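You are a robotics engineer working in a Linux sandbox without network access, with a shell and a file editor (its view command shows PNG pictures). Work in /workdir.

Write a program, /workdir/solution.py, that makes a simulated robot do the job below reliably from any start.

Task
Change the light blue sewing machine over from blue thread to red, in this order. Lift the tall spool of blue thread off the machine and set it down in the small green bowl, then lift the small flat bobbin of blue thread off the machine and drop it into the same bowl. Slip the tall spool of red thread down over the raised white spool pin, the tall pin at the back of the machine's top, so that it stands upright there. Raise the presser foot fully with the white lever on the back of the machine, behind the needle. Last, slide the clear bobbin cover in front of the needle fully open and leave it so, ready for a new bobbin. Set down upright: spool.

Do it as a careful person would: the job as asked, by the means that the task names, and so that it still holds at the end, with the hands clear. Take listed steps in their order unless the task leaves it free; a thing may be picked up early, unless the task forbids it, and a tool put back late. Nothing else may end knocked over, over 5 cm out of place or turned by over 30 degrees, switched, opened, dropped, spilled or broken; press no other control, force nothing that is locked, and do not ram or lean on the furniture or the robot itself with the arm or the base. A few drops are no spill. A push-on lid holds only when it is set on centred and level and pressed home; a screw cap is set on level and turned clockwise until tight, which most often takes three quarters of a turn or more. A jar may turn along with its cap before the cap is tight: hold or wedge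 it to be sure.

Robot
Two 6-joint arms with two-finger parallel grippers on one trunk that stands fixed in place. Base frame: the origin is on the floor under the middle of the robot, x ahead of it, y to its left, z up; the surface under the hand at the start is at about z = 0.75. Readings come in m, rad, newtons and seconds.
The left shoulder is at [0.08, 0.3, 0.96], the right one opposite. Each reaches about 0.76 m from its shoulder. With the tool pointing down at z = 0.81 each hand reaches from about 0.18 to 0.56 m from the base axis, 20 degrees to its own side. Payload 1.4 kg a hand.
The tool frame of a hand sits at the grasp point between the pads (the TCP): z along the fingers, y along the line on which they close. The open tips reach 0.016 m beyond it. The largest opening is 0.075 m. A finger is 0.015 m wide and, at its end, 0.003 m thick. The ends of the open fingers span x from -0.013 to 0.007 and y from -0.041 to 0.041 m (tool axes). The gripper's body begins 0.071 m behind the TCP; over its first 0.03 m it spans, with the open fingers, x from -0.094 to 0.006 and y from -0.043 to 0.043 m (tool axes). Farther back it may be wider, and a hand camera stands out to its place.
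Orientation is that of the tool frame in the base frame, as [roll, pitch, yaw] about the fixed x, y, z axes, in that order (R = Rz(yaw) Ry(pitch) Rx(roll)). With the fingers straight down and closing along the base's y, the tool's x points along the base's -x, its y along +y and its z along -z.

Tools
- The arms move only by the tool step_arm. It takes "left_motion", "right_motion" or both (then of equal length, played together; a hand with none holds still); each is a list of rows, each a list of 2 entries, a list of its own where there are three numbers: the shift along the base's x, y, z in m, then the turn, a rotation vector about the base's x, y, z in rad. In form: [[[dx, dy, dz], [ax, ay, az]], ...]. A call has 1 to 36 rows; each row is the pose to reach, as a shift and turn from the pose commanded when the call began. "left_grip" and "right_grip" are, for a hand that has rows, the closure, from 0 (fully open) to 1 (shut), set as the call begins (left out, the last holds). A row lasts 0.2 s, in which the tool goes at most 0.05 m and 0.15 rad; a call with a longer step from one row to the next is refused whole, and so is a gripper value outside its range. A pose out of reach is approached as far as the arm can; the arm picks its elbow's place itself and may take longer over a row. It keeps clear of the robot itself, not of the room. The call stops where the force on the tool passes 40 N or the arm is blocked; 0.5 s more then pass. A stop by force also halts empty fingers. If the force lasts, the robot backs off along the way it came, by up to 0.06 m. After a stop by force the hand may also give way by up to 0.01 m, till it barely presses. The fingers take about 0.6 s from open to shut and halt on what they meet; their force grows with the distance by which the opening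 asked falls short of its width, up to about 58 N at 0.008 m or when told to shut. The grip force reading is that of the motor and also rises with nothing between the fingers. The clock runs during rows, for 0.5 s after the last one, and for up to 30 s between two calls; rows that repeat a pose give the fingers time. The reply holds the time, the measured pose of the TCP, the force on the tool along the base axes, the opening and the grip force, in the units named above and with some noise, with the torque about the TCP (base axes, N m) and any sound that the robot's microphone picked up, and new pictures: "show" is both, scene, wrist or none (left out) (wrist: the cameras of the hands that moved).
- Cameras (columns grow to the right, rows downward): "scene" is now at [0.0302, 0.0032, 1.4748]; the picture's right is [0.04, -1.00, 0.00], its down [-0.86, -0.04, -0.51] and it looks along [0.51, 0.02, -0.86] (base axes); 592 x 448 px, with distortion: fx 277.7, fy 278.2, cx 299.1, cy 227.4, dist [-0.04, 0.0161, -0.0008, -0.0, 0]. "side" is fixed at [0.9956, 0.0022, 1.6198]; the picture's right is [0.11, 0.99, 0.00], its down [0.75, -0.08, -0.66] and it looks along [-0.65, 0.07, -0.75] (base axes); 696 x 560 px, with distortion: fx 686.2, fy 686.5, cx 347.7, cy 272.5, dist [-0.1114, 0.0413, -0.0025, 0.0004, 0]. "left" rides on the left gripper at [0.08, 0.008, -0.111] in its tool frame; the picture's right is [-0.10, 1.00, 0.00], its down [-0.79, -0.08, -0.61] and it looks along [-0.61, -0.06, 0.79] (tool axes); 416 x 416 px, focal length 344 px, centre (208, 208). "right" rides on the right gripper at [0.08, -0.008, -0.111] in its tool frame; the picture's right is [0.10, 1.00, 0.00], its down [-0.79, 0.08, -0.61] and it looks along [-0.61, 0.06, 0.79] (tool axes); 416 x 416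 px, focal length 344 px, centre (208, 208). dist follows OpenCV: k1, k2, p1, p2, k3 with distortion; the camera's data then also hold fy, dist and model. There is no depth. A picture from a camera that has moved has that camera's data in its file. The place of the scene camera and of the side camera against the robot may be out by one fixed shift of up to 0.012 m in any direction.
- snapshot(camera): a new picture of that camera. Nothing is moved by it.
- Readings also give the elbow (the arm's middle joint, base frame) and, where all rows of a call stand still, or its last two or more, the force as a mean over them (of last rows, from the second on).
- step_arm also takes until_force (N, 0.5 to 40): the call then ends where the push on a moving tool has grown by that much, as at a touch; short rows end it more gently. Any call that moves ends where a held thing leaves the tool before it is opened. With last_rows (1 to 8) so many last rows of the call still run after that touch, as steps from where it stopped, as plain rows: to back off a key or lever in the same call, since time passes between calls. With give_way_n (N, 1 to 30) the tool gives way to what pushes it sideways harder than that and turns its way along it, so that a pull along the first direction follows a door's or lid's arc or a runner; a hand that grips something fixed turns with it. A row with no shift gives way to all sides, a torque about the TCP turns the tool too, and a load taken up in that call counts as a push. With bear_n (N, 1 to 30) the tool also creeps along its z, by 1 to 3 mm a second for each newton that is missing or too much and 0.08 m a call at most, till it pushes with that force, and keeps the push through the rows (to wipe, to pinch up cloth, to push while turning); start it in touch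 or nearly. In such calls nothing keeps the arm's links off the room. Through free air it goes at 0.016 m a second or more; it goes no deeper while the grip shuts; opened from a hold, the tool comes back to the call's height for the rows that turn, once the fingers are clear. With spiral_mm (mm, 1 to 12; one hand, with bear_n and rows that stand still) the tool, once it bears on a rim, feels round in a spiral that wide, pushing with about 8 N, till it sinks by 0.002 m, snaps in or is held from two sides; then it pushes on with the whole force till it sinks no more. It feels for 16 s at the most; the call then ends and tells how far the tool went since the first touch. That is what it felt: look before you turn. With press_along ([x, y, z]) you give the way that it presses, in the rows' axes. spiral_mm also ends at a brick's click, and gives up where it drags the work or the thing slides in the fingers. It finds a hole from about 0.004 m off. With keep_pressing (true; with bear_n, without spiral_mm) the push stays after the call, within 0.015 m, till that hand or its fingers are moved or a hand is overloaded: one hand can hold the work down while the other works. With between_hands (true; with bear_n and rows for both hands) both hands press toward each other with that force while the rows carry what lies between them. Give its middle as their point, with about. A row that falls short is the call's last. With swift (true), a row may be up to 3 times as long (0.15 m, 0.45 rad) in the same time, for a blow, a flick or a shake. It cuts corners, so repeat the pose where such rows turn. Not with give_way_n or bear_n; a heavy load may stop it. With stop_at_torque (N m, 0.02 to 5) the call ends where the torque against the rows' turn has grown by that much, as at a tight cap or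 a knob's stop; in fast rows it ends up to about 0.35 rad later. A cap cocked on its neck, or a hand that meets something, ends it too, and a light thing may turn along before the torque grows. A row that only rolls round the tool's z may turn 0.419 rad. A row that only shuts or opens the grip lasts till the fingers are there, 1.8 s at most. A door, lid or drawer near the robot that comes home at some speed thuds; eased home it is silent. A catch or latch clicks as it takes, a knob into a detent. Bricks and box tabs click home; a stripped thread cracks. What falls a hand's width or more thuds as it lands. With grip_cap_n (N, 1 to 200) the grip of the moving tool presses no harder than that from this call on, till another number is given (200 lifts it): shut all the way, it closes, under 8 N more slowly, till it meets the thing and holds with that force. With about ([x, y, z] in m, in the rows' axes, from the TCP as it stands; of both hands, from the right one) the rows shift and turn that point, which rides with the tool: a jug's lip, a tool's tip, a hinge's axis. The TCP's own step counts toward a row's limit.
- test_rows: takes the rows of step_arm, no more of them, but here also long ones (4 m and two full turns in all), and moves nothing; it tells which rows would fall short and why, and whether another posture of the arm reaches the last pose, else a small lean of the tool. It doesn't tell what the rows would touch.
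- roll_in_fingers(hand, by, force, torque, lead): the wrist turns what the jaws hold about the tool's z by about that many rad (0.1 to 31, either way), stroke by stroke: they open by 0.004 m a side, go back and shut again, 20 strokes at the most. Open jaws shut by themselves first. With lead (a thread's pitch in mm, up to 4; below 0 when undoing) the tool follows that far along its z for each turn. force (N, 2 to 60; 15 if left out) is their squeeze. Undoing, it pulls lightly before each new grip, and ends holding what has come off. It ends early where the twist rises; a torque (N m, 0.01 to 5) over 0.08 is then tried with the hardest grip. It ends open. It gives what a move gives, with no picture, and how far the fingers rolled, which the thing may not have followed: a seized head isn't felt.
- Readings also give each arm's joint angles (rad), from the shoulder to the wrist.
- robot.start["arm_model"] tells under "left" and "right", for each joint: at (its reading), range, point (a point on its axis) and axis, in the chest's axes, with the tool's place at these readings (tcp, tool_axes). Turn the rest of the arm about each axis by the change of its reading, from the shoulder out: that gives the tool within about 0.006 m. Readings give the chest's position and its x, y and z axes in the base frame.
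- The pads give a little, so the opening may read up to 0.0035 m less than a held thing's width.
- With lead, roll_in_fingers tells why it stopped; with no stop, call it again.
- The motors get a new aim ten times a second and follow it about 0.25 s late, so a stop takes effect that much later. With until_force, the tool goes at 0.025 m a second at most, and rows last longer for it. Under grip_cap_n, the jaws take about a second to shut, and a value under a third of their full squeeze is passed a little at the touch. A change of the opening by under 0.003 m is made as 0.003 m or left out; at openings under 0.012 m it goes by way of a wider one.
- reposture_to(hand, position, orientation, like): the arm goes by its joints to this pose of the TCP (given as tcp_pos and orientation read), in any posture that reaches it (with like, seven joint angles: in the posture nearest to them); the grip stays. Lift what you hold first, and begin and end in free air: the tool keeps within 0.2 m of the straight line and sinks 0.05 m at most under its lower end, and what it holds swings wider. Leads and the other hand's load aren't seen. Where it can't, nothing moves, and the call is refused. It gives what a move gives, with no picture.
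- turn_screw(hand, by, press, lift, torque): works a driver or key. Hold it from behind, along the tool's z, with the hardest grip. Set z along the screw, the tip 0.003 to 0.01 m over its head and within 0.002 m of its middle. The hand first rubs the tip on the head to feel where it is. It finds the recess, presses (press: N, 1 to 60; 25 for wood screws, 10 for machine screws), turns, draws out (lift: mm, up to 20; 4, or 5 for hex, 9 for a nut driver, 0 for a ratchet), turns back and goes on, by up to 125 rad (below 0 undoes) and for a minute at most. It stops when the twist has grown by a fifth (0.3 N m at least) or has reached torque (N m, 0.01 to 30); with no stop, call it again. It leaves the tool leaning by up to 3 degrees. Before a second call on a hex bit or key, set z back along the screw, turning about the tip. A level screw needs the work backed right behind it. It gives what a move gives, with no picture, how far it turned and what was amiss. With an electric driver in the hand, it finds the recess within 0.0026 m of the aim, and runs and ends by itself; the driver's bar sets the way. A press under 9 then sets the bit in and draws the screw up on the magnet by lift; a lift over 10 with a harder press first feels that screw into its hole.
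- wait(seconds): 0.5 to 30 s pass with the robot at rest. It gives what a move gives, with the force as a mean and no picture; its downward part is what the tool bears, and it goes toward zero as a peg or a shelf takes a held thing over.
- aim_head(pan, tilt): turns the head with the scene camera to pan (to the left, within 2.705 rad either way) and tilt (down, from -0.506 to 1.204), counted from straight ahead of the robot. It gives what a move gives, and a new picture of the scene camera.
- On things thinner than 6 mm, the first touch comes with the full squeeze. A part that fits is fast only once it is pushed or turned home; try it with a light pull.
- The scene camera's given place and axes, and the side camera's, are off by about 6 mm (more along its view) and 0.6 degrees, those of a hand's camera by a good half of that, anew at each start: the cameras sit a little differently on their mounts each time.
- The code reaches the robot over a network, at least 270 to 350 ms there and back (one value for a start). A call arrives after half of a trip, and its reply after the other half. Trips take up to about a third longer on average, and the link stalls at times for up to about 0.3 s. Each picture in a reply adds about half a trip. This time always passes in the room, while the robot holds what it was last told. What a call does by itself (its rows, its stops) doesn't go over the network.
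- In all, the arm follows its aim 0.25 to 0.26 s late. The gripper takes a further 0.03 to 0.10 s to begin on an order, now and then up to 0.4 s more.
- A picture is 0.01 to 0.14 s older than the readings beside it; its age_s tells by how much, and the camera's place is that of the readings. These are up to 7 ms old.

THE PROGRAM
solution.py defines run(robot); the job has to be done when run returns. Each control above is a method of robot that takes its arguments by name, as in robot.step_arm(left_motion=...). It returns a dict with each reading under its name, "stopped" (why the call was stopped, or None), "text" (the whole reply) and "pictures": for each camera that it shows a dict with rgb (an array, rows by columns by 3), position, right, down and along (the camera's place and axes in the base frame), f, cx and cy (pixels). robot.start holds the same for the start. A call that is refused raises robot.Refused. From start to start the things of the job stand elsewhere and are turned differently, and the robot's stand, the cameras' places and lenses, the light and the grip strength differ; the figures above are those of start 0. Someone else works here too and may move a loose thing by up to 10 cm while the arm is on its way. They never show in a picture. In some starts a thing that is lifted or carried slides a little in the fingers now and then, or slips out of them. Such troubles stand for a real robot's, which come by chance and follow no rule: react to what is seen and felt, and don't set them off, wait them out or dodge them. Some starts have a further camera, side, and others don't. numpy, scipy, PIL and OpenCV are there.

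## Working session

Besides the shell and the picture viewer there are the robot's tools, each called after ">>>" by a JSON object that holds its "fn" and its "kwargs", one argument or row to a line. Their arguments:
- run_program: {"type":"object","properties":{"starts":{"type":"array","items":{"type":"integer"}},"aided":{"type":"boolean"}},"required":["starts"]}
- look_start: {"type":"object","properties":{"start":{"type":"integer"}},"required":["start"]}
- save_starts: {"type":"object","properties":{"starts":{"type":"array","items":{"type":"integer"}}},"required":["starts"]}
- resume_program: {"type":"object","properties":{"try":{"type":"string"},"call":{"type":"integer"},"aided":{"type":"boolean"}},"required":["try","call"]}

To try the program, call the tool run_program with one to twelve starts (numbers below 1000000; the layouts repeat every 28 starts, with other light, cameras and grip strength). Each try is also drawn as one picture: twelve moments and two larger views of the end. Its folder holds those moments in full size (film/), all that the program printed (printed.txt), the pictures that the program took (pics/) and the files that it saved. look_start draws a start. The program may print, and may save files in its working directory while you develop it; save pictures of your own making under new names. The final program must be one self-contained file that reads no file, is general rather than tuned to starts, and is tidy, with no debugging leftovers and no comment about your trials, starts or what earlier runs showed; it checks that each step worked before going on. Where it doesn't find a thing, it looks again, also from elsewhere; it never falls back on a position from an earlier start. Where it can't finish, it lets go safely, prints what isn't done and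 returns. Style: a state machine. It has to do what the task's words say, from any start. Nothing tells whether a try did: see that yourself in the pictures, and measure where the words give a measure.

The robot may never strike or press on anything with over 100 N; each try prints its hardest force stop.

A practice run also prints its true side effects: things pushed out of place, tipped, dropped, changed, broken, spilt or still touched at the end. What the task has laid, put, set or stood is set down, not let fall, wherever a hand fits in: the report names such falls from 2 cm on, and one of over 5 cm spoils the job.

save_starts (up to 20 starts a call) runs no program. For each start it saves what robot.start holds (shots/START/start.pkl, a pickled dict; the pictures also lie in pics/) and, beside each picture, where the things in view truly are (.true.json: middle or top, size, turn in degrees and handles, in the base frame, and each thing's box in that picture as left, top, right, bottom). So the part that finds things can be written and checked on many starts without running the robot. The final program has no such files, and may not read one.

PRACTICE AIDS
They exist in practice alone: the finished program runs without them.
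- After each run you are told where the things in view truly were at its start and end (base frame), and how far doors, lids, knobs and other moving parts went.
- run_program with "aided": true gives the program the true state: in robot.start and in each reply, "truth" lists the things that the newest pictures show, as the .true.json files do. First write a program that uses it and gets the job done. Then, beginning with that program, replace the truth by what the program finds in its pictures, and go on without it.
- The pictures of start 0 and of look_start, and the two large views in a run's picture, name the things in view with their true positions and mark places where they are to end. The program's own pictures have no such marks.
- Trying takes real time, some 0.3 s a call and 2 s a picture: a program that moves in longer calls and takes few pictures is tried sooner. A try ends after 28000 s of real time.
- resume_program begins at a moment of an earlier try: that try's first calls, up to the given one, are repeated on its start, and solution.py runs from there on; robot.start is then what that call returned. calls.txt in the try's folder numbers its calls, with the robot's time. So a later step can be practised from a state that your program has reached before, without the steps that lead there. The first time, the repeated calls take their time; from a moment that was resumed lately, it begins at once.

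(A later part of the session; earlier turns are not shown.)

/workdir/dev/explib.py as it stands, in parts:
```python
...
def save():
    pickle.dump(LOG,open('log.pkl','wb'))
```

>>> {"fn": "run_program", "kwargs": {
  "starts": [1060,1061,1062,1063]
}}

```text
start 1060: the program ran to its end; ended at 563 s after 213 calls; force stops 0; side effects: none; picture: runs/046_start1060/film.png
truly, at the start (base frame, m): thread spool middle [0.65, 0.017, 1.008], turned 0.0 degrees; small bowl middle [0.341, 0.034, 0.773], turned 130.0 degrees; wound bobbin middle [0.67, -0.006, 0.996], turned 0.0 degrees; thread spool middle [0.665, 0.105, 0.772], turned -6.0 degrees; spool pin seat top [0.65, 0.017, 0.986], turned 0.0 degrees; presser foot lever middle [0.501, 0.059, 0.885], turned to -0.0 degrees (shut 0.0, open 55.0); bobbin cover middle [0.503, -0.041, 0.816], slid to 0.0 (shut 0.0, open 0.034); empty bobbin middle [0.545, -0.3, 0.756], turned 0.0 degrees; wound bobbin middle [0.535, -0.18, 0.756], turned 0.0 degrees; dotted cotton patch middle [0.602, -0.436, 0.751], its own corners [[0.539, -0.524, 0.751], [0.667, -0.518, 0.751], [0.662, -0.351, 0.751], [0.535, -0.358, 0.752]], 100% lying open; stitch dial middle [0.574, -0.07, 0.947], turned to 40.0 degrees (shut 0.0, open 280.0); presser foot middle [0.5, 0.012, 0.843], slid to -0.0 (shut 0.0, open 0.008); thread spool middle [0.725, -0.29, 0.772], turned 0.0 degrees; sewing machine middle [0.573, -0.013, 0.875], turned 0.0 degrees; reverse lever middle [0.655, -0.063, 0.851], slid to -0.0 (shut 0.0, open 0.012); button middle [0.6, -0.61, 0.752], turned 160.0 degrees
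truly, at the end (base frame, m): thread spool middle [0.341, 0.036, 0.779], turned 21.0 degrees; small bowl middle [0.341, 0.034, 0.773], turned 130.0 degrees; wound bobbin middle [0.321, 0.023, 0.765], turned -9.0 degrees; thread spool middle [0.649, 0.017, 1.008], turned -7.0 degrees; spool pin seat top [0.65, 0.017, 0.986], turned 0.0 degrees; presser foot lever middle [0.501, 0.06, 0.913], turned to 54.9 degrees (shut 0.0, open 55.0); bobbin cover middle [0.503, -0.075, 0.816], slid to 0.034 (shut 0.0, open 0.034); tension dial middle [0.517, -0.055, 0.954], turned to 80.0 degrees (shut 0.0, open 160.0); stitch dial middle [0.574, -0.07, 0.947], turned to 40.0 degrees (shut 0.0, open 280.0); empty bobbin middle [0.545, -0.3, 0.756], turned 0.0 degrees; wound bobbin middle [0.535, -0.18, 0.756], turned 0.0 degrees; needle bar middle [0.502, -0.001, 0.873], slid to 0.0004 (shut 0.0, open 0.022); presser foot middle [0.5, 0.012, 0.851], slid to 0.0078 (shut 0.0, open 0.008)
truly, parts that move: presser foot lever turns from 0 (shut) to 55 (open) degrees: -0 at the start, -0 to 55 on the way, 54.9 at the end; bobbin cover slides from 0 (shut) to 34 (open) mm: 0 at the start, 0 to 34 on the way, 34 at the end; stitch dial turns from 0 (shut) to 280 (open) degrees: 40 at the start, 40 to 40 on the way, 40 at the end; presser foot slides from 0 (shut) to 8 (open) mm: -0 at the start, -0 to 7.8 on the way, 7.8 at the end; reverse lever slides from 0 (shut) to 12 (open) mm: -0 at the start, -0 to -0 on the way, -0 at the end; winder spindle turns from 0 (shut) to 360 (open) degrees: -0 at the start, -0 to -0 on the way, -0 at the end; handwheel turns from 0 (shut) to 360 (open) degrees: -0 at the start, -0 to -0 on the way, -0 at the end; power switch slides from 0 (shut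) to 10 (open) mm: -0 at the start, -0 to -0 on the way, -0 at the end
Done: find the sewing machine.
Done: stand the blue spool in the bowl.
Done: drop the blue bobbin into the bowl.
Done: slip the red spool over the spool pin.
Done: raise the presser foot.
Done: slide the bobbin cover open.

start 1061: the program ran to its end; ended at 567 s after 230 calls; force stops 0; side effects: none; picture: runs/046_start1061/film.png
truly, at the start (base frame, m): thread spool middle [0.65, -0.083, 1.008], turned 0.0 degrees; small bowl middle [0.362, -0.246, 0.773], turned 85.0 degrees; wound bobbin middle [0.67, -0.106, 0.996], turned 0.0 degrees; thread spool middle [0.679, 0.021, 0.772], turned -10.0 degrees; spool pin seat top [0.65, -0.083, 0.986], turned 0.0 degrees; presser foot lever middle [0.501, -0.041, 0.885], turned to -0.0 degrees (shut 0.0, open 55.0); bobbin cover middle [0.503, -0.141, 0.816], slid to 0.0 (shut 0.0, open 0.034); wound bobbin middle [0.535, -0.28, 0.756], turned 0.0 degrees; empty bobbin middle [0.545, -0.4, 0.756], turned 0.0 degrees; stitch dial middle [0.574, -0.17, 0.947], turned to 40.0 degrees (shut 0.0, open 280.0); presser foot middle [0.5, -0.088, 0.843], slid to -0.0 (shut 0.0, open 0.008); sewing machine middle [0.573, -0.113, 0.875], turned 0.0 degrees; reverse lever middle [0.655, -0.163, 0.851], slid to -0.0 (shut 0.0, open 0.012); accessory drawer middle [0.615, -0.135, 0.767], slid to 0.0 (shut 0.0, open 0.06); dotted cotton patch middle [0.602, -0.536, 0.751], its own corners [[0.539, -0.624, 0.751], [0.667, -0.618, 0.751], [0.662, -0.451, 0.751], [0.535, -0.458, 0.752]], 100% lying open; power switch middle [0.713, -0.141, 0.853], slid to -0.0 (shut 0.0, open 0.01)
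truly, at the end (base frame, m): thread spool middle [0.367, -0.246, 0.779], turned -63.0 degrees; small bowl middle [0.362, -0.246, 0.773], turned 85.0 degrees; wound bobbin middle [0.353, -0.264, 0.763], turned 29.0 degrees; thread spool middle [0.649, -0.084, 1.008], turned -16.0 degrees; spool pin seat top [0.65, -0.083, 0.986], turned 0.0 degrees; presser foot lever middle [0.501, -0.04, 0.913], turned to 54.9 degrees (shut 0.0, open 55.0); bobbin cover middle [0.503, -0.175, 0.816], slid to 0.034 (shut 0.0, open 0.034); tension dial middle [0.517, -0.155, 0.954], turned to 80.0 degrees (shut 0.0, open 160.0); stitch dial middle [0.574, -0.17, 0.947], turned to 40.0 degrees (shut 0.0, open 280.0); needle bar middle [0.502, -0.101, 0.873], slid to 0.0003 (shut 0.0, open 0.022); presser foot middle [0.5, -0.088, 0.851], slid to 0.0078 (shut 0.0, open 0.008); wound bobbin middle [0.535, -0.28, 0.756], turned 0.0 degrees; sewing machine middle [0.573, -0.114, 0.875], turned 0.0 degrees; empty bobbin middle [0.545, -0.4, 0.756], turned 0.0 degrees; winder spindle middle [0.67, -0.106, 0.995], turned to -0.4 degrees (shut 0.0, open 360.0); reverse lever middle [0.655, -0.163, 0.851], slid to -0.0 (shut 0.0, open 0.012)
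truly, parts that move: presser foot lever turns from 0 (shut) to 55 (open) degrees: -0 at the start, -0 to 55 on the way, 54.9 at the end; bobbin cover slides from 0 (shut) to 34 (open) mm: 0 at the start, 0 to 34 on the way, 34 at the end; stitch dial turns from 0 (shut) to 280 (open) degrees: 40 at the start, 40 to 40 on the way, 40 at the end; presser foot slides from 0 (shut) to 8 (open) mm: -0 at the start, -0 to 7.8 on the way, 7.8 at the end; reverse lever slides from 0 (shut) to 12 (open) mm: -0 at the start, -0 to -0 on the way, -0 at the end; accessory drawer slides from 0 (shut) to 60 (open) mm: 0 at the start, 0 to 0 on the way, 0 at the end; power switch slides from 0 (shut) to 10 (open) mm: -0 at the start, -0 to -0 on the way, -0 at the end; handwheel turns from 0 (shut) to 360 (open) degrees: -0 at the start, -0 to -0 on the way, -0 at the end
Done: find the sewing machine.
GRASP: the blue spool slipped out of the fingers
Done: stand the blue spool in the bowl.
Done: drop the blue bobbin into the bowl.
Done: slip the red spool over the spool pin.
Done: raise the presser foot.
Done: slide the bobbin cover open.

start 1062: the program ran to its end; ended at 482 s after 188 calls; force stops 0; side effects: none; picture: runs/046_start1062/film.png
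truly, at the start (base frame, m): thread spool middle [0.65, -0.083, 1.008], turned 0.0 degrees; small bowl middle [0.316, -0.128, 0.773], turned -114.0 degrees; wound bobbin middle [0.67, -0.106, 0.996], turned 0.0 degrees; thread spool middle [0.673, 0.024, 0.772], turned 31.0 degrees; spool pin seat top [0.65, -0.083, 0.986], turned 0.0 degrees; presser foot lever middle [0.501, -0.041, 0.885], turned to -0.0 degrees (shut 0.0, open 55.0); bobbin cover middle [0.503, -0.141, 0.816], slid to 0.0 (shut 0.0, open 0.034); wound bobbin middle [0.535, -0.28, 0.756], turned 0.0 degrees; stitch dial middle [0.574, -0.17, 0.947], turned to 40.0 degrees (shut 0.0, open 280.0); presser foot middle [0.5, -0.088, 0.843], slid to -0.0 (shut 0.0, open 0.008); sewing machine middle [0.573, -0.113, 0.875], turned 0.0 degrees; dotted cotton patch middle [0.602, -0.536, 0.751], its own corners [[0.539, -0.624, 0.751], [0.667, -0.618, 0.751], [0.662, -0.451, 0.751], [0.535, -0.458, 0.752]], 100% lying open; winder spindle middle [0.67, -0.106, 0.995], turned to -0.0 degrees (shut 0.0, open 360.0); power switch middle [0.713, -0.141, 0.853], slid to -0.0 (shut 0.0, open 0.01); thread spool middle [0.725, -0.39, 0.772], turned 0.0 degrees; pedal plug middle [0.718, -0.135, 0.809], turned 90.0 degrees
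truly, at the end (base frame, m): thread spool middle [0.314, -0.131, 0.779], turned 69.0 degrees; small bowl middle [0.316, -0.128, 0.773], turned -114.0 degrees; wound bobbin middle [0.317, -0.155, 0.766], turned 39.0 degrees; thread spool middle [0.65, -0.084, 1.008], turned 29.0 degrees; spool pin seat top [0.65, -0.083, 0.986], turned 0.0 degrees; presser foot lever middle [0.501, -0.04, 0.913], turned to 54.9 degrees (shut 0.0, open 55.0); bobbin cover middle [0.503, -0.175, 0.816], slid to 0.034 (shut 0.0, open 0.034); tension dial middle [0.517, -0.155, 0.954], turned to 80.0 degrees (shut 0.0, open 160.0); stitch dial middle [0.574, -0.17, 0.947], turned to 40.0 degrees (shut 0.0, open 280.0); needle bar middle [0.502, -0.101, 0.873], slid to 0.0004 (shut 0.0, open 0.022); presser foot middle [0.5, -0.088, 0.851], slid to 0.0078 (shut 0.0, open 0.008); wound bobbin middle [0.535, -0.28, 0.756], turned 0.0 degrees; sewing machine middle [0.573, -0.114, 0.875], turned 0.0 degrees; empty bobbin middle [0.545, -0.4, 0.756], turned 0.0 degrees; winder spindle middle [0.67, -0.106, 0.995], turned to -0.7 degrees (shut 0.0, open 360.0)
truly, parts that move: presser foot lever turns from 0 (shut) to 55 (open) degrees: -0 at the start, -0 to 55 on the way, 54.9 at the end; bobbin cover slides from 0 (shut) to 34 (open) mm: 0 at the start, 0 to 34 on the way, 34 at the end; stitch dial turns from 0 (shut) to 280 (open) degrees: 40 at the start, 40 to 40 on the way, 40 at the end; presser foot slides from 0 (shut) to 8 (open) mm: -0 at the start, -0 to 7.8 on the way, 7.8 at the end; winder spindle turns from 0 (shut) to 360 (open) degrees: -0 at the start, -1.5 to -0 on the way, -0.7 at the end; power switch slides from 0 (shut) to 10 (open) mm: -0 at the start, -0 to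 -0 on the way, -0 at the end; handwheel turns from 0 (shut) to 360 (open) degrees: -0 at the start, -0 to -0 on the way, -0 at the end; tension dial turns from 0 (shut) to 160 (open) degrees: 80 at the start, 80 to 80 on the way, 80 at the end
Done: find the sewing machine.
Done: stand the blue spool in the bowl.
Done: drop the blue bobbin into the bowl.
Done: slip the red spool over the spool pin.
Done: raise the presser foot.
Done: slide the bobbin cover open.

start 1063: the program ran to its end; ended at 537 s after 208 calls; force stops 0; side effects: none; picture: runs/046_start1063/film.png
truly, at the start (base frame, m): thread spool middle [0.7, 0.017, 1.008], turned 0.0 degrees; small bowl middle [0.363, -0.027, 0.773], turned 137.0 degrees; wound bobbin middle [0.72, -0.006, 0.996], turned 0.0 degrees; thread spool middle [0.753, 0.088, 0.772], turned -93.0 degrees; spool pin seat top [0.7, 0.017, 0.986], turned 0.0 degrees; presser foot lever middle [0.551, 0.059, 0.885], turned to -0.0 degrees (shut 0.0, open 55.0); bobbin cover middle [0.553, -0.041, 0.816], slid to 0.0 (shut 0.0, open 0.034); empty bobbin middle [0.595, -0.3, 0.756], turned 0.0 degrees; wound bobbin middle [0.585, -0.18, 0.756], turned 0.0 degrees; dotted cotton patch middle [0.652, -0.436, 0.751], its own corners [[0.589, -0.524, 0.751], [0.717, -0.518, 0.751], [0.712, -0.351, 0.751], [0.585, -0.358, 0.752]], 100% lying open; presser foot middle [0.55, 0.012, 0.843], slid to -0.0 (shut 0.0, open 0.008); stitch dial middle [0.624, -0.07, 0.947], turned to 40.0 degrees (shut 0.0, open 280.0); sewing machine middle [0.623, -0.013, 0.875], turned 0.0 degrees; thread spool middle [0.775, -0.29, 0.772], turned 0.0 degrees; button middle [0.65, -0.61, 0.752], turned 160.0 degrees
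truly, at the end (base frame, m): thread spool middle [0.361, -0.028, 0.779], turned 41.0 degrees; small bowl middle [0.363, -0.027, 0.773], turned 137.0 degrees; wound bobbin middle [0.336, -0.027, 0.766], turned -60.0 degrees; thread spool middle [0.699, 0.017, 1.008], turned -96.0 degrees; spool pin seat top [0.7, 0.017, 0.986], turned 0.0 degrees; presser foot lever middle [0.551, 0.06, 0.913], turned to 54.9 degrees (shut 0.0, open 55.0); bobbin cover middle [0.553, -0.075, 0.816], slid to 0.034 (shut 0.0, open 0.034); tension dial middle [0.567, -0.055, 0.954], turned to 80.0 degrees (shut 0.0, open 160.0); stitch dial middle [0.624, -0.07, 0.947], turned to 40.0 degrees (shut 0.0, open 280.0); empty bobbin middle [0.595, -0.3, 0.756], turned 0.0 degrees; needle bar middle [0.552, -0.001, 0.873], slid to 0.0002 (shut 0.0, open 0.022); wound bobbin middle [0.585, -0.18, 0.756], turned 0.0 degrees
truly, parts that move: presser foot lever turns from 0 (shut) to 55 (open) degrees: -0 at the start, -0 to 55 on the way, 54.9 at the end; bobbin cover slides from 0 (shut) to 34 (open) mm: 0 at the start, 0 to 34 on the way, 34 at the end; presser foot slides from 0 (shut) to 8 (open) mm: -0 at the start, -0 to 7.8 on the way, 7.8 at the end; stitch dial turns from 0 (shut) to 280 (open) degrees: 40 at the start, 40 to 40 on the way, 40 at the end; handwheel turns from 0 (shut) to 360 (open) degrees: -0 at the start, -0 to -0 on the way, -0 at the end; power switch slides from 0 (shut) to 10 (open) mm: -0 at the start, -0 to -0 on the way, -0 at the end; tension dial turns from 0 (shut) to 160 (open) degrees: 80 at the start, 80 to 80 on the way, 80 at the end; reverse lever slides from 0 (shut) to 12 (open) mm: -0 at the start, -0 to -0 on the way, -0 at the end
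Done: find the sewing machine.
Done: stand the blue spool in the bowl.
Done: drop the blue bobbin into the bowl.
Done: slip the red spool over the spool pin.
Done: raise the presser foot.
Done: slide the bobbin cover open.
```

```bash
cd /workdir/runs/046_start1061 && ls && ls pics | grep png | head -40 && sed -n 1,75p calls.txt | cut -c1-230
```

```text
calls.txt
film
film.png
pics
printed.txt
solution.py
000_left.png
000_right.png
000_scene.png
000_side.png
004_scene.png
008_right.png
012_right.png
016_right.png
020_right.png
025_left.png
029_left.png
033_left.png
037_left.png
040_scene.png
044_right.png
048_right.png
053_right.png
056_right.png
065_right.png
070_right.png
073_right.png
075_right.png
079_right.png
083_right.png
093_right.png
097_right.png
102_right.png
104_right.png
107_right.png
110_right.png
114_right.png
122_right.png
124_scene.png
127_right.png
133_left.png
135_left.png
138_left.png
141_left.png
145_left.png
154_left.png
1 2.9 s step_arm
2 5.6 s step_arm
3 6.0 s snapshot
4 10.7 s step_arm
5 13.1 s step_arm
6 14.1 s step_arm
7 17.5 s step_arm
8 19.9 s step_arm
9 21.0 s step_arm
10 24.1 s step_arm
11 26.6 s step_arm
12 27.6 s step_arm
13 30.6 s step_arm
14 33.0 s step_arm
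15 34.1 s step_arm
16 36.9 s step_arm
17 40.0 s step_arm
18 42.5 s step_arm
19 43.6 s step_arm
20 47.0 s step_arm
21 49.5 s step_arm
22 50.6 s step_arm
23 54.4 s step_arm
24 56.8 s step_arm
25 58.0 s step_arm
26 60.8 s step_arm
27 63.2 s step_arm
28 64.3 s step_arm
29 68.3 s step_arm
30 68.7 s snapshot
31 71.3 s step_arm
32 73.7 s step_arm
33 74.8 s step_arm
34 79.3 s step_arm
35 81.8 s step_arm
36 82.8 s step_arm
37 87.0 s step_arm
38 89.4 s step_arm
39 90.6 s step_arm
40 91.7 s step_arm
41 94.6 s step_arm
42 95.8 s step_arm
43 98.3 s step_arm
44 100.4 s step_arm
45 103.5 s step_arm
46 105.3 s step_arm
47 107.8 s step_arm
48 109.4 s step_arm
49 110.5 s step_arm
50 114.3 s step_arm
51 116.8 s step_arm
52 119.2 s step_arm
53 120.3 s step_arm
54 123.3 s step_arm
55 124.5 s step_arm
56 126.0 s step_arm
57 127.1 s step_arm
58 129.6 s step_arm
59 133.9 s step_arm
60 134.9 s step_arm
61 142.5 s step_arm
62 144.9 s step_arm
63 145.9 s step_arm
64 148.9 s step_arm
65 150.8 s step_arm
66 152.0 s step_arm
67 154.8 s step_arm
68 159.2 s step_arm
69 161.6 s step_arm
70 163.0 s step_arm
71 164.1 s step_arm
72 168.4 s step_arm
73 170.8 s step_arm
74 171.9 s step_arm
75 176.3 s step_arm
```

View /workdir/runs/046_start1061/film.png

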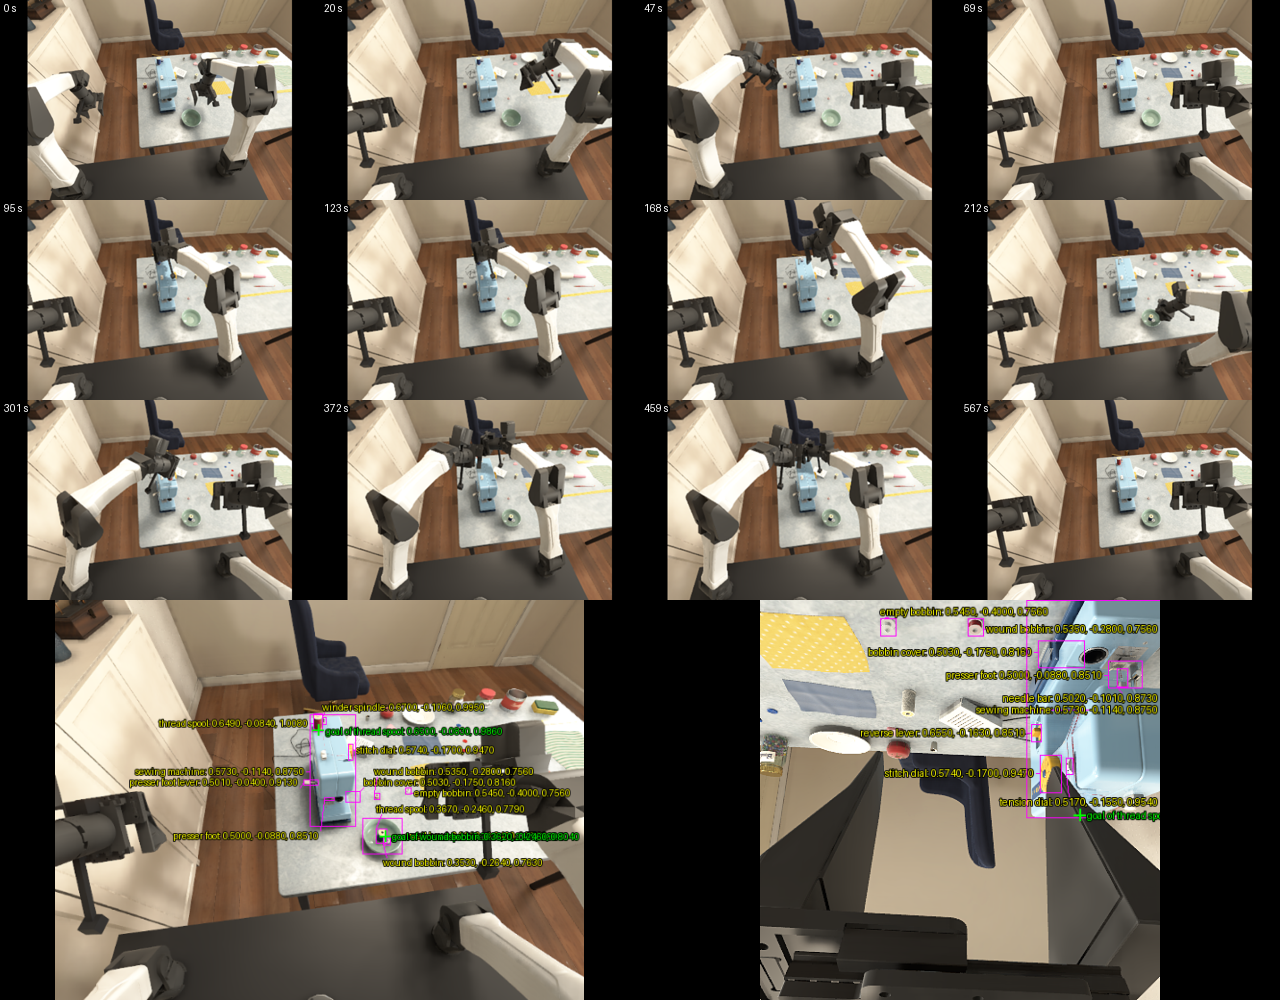

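```bash
cd /workdir && python - <<'E'
from PIL import Image, ImageDraw
names=['048_right','053_right','056_right','065_right','070_right','073_right','075_right','079_right']
W=Image.new('RGB',(416*4,416*2))
for i,n in enumerate(names):
    im=Image.open(f'runs/046_start1061/pics/{n}.png').convert('RGB').rotate(180)
    ImageDraw.Draw(im).text((5,5),n,fill=(255,255,0))
    W.paste(im,(416*(i%4),416*(i//4)))
W.save('/tmp/slip1061.png')
E
cat runs/046_start1061/printed.txt; cat runs/046_start1061/pics/056_right.json | head -c 600
```

```text
Done: find the sewing machine.
GRASP: the blue spool slipped out of the fingers
Done: stand the blue spool in the bowl.
Done: drop the blue bobbin into the bowl.
Done: slip the red spool over the spool pin.
Done: raise the presser foot.
Done: slide the bobbin cover open.
{"position": [0.5236, -0.1401, 1.0144], "right": [-0.4017, 0.9063, -0.1311], "down": [-0.1861, 0.0594, 0.9807], "along": [0.8967, 0.4184, 0.1449], "f": 343.8, "cx": 208.0, "cy": 208.0, "age_s": 0.116}
```

View /tmp/slip1061.png

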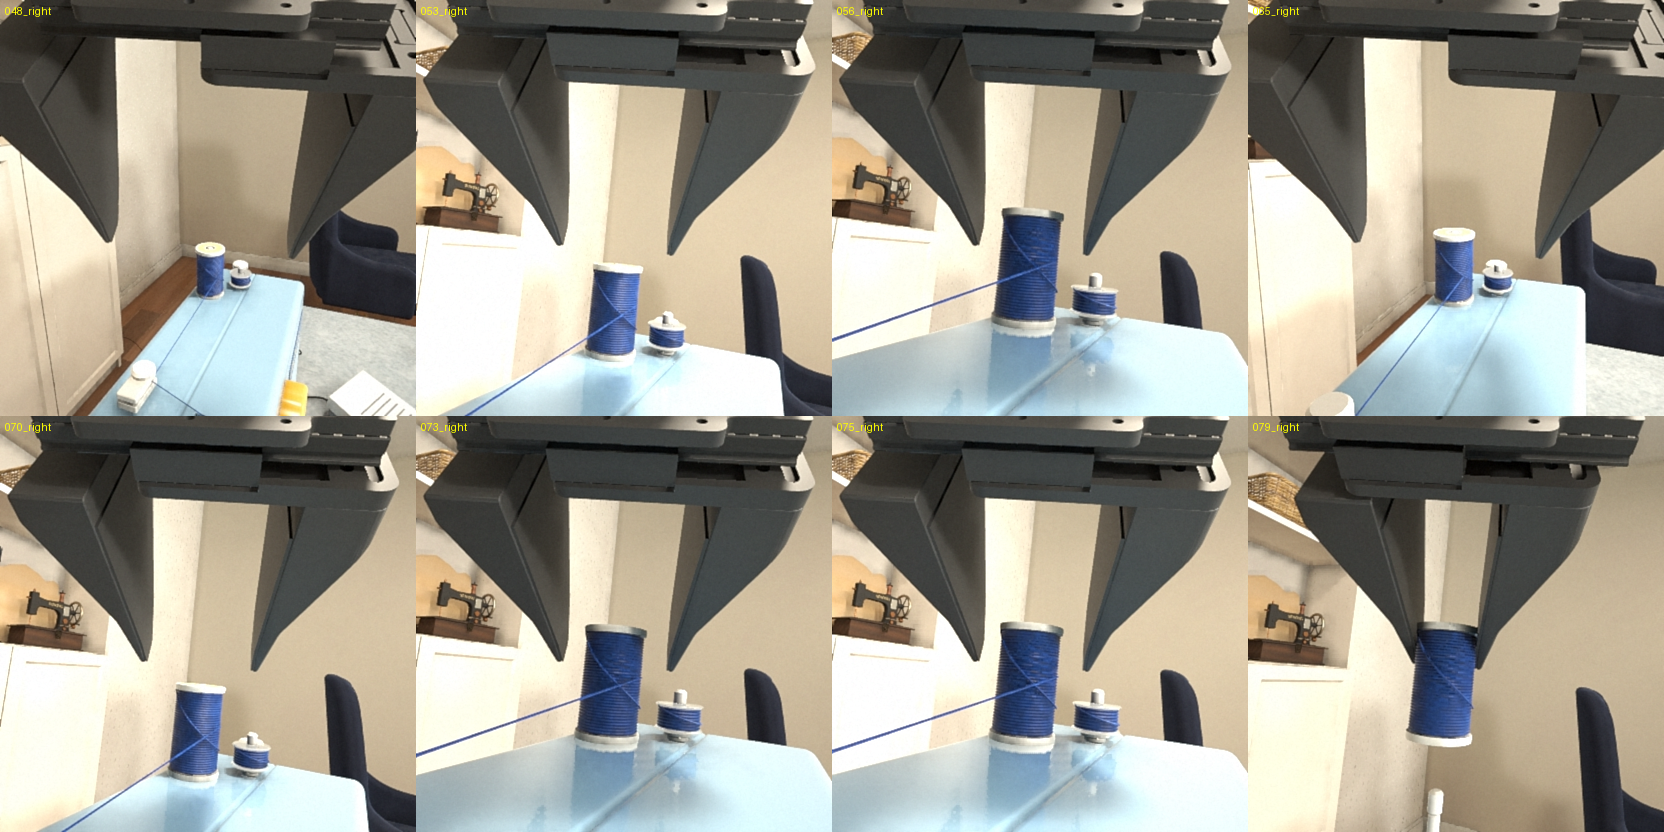

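```bash
cd /workdir && md5sum solution.py good044.py runs/044_start1036/solution.py runs/046_start1063/solution.py && cat runs/04[456]_start*/printed.txt | sort | uniq -c
```

```text
96d835df5067890c4fcf3136570e44f1  solution.py
96d835df5067890c4fcf3136570e44f1  good044.py
96d835df5067890c4fcf3136570e44f1  runs/044_start1036/solution.py
96d835df5067890c4fcf3136570e44f1  runs/046_start1063/solution.py
     28 Done: drop the blue bobbin into the bowl.
     28 Done: find the sewing machine.
     28 Done: raise the presser foot.
     28 Done: slide the bobbin cover open.
     28 Done: slip the red spool over the spool pin.
     28 Done: stand the blue spool in the bowl.
      1 GRASP: the blue spool slipped out of the fingers
      1 GRASP: the red spool is not where it was
```

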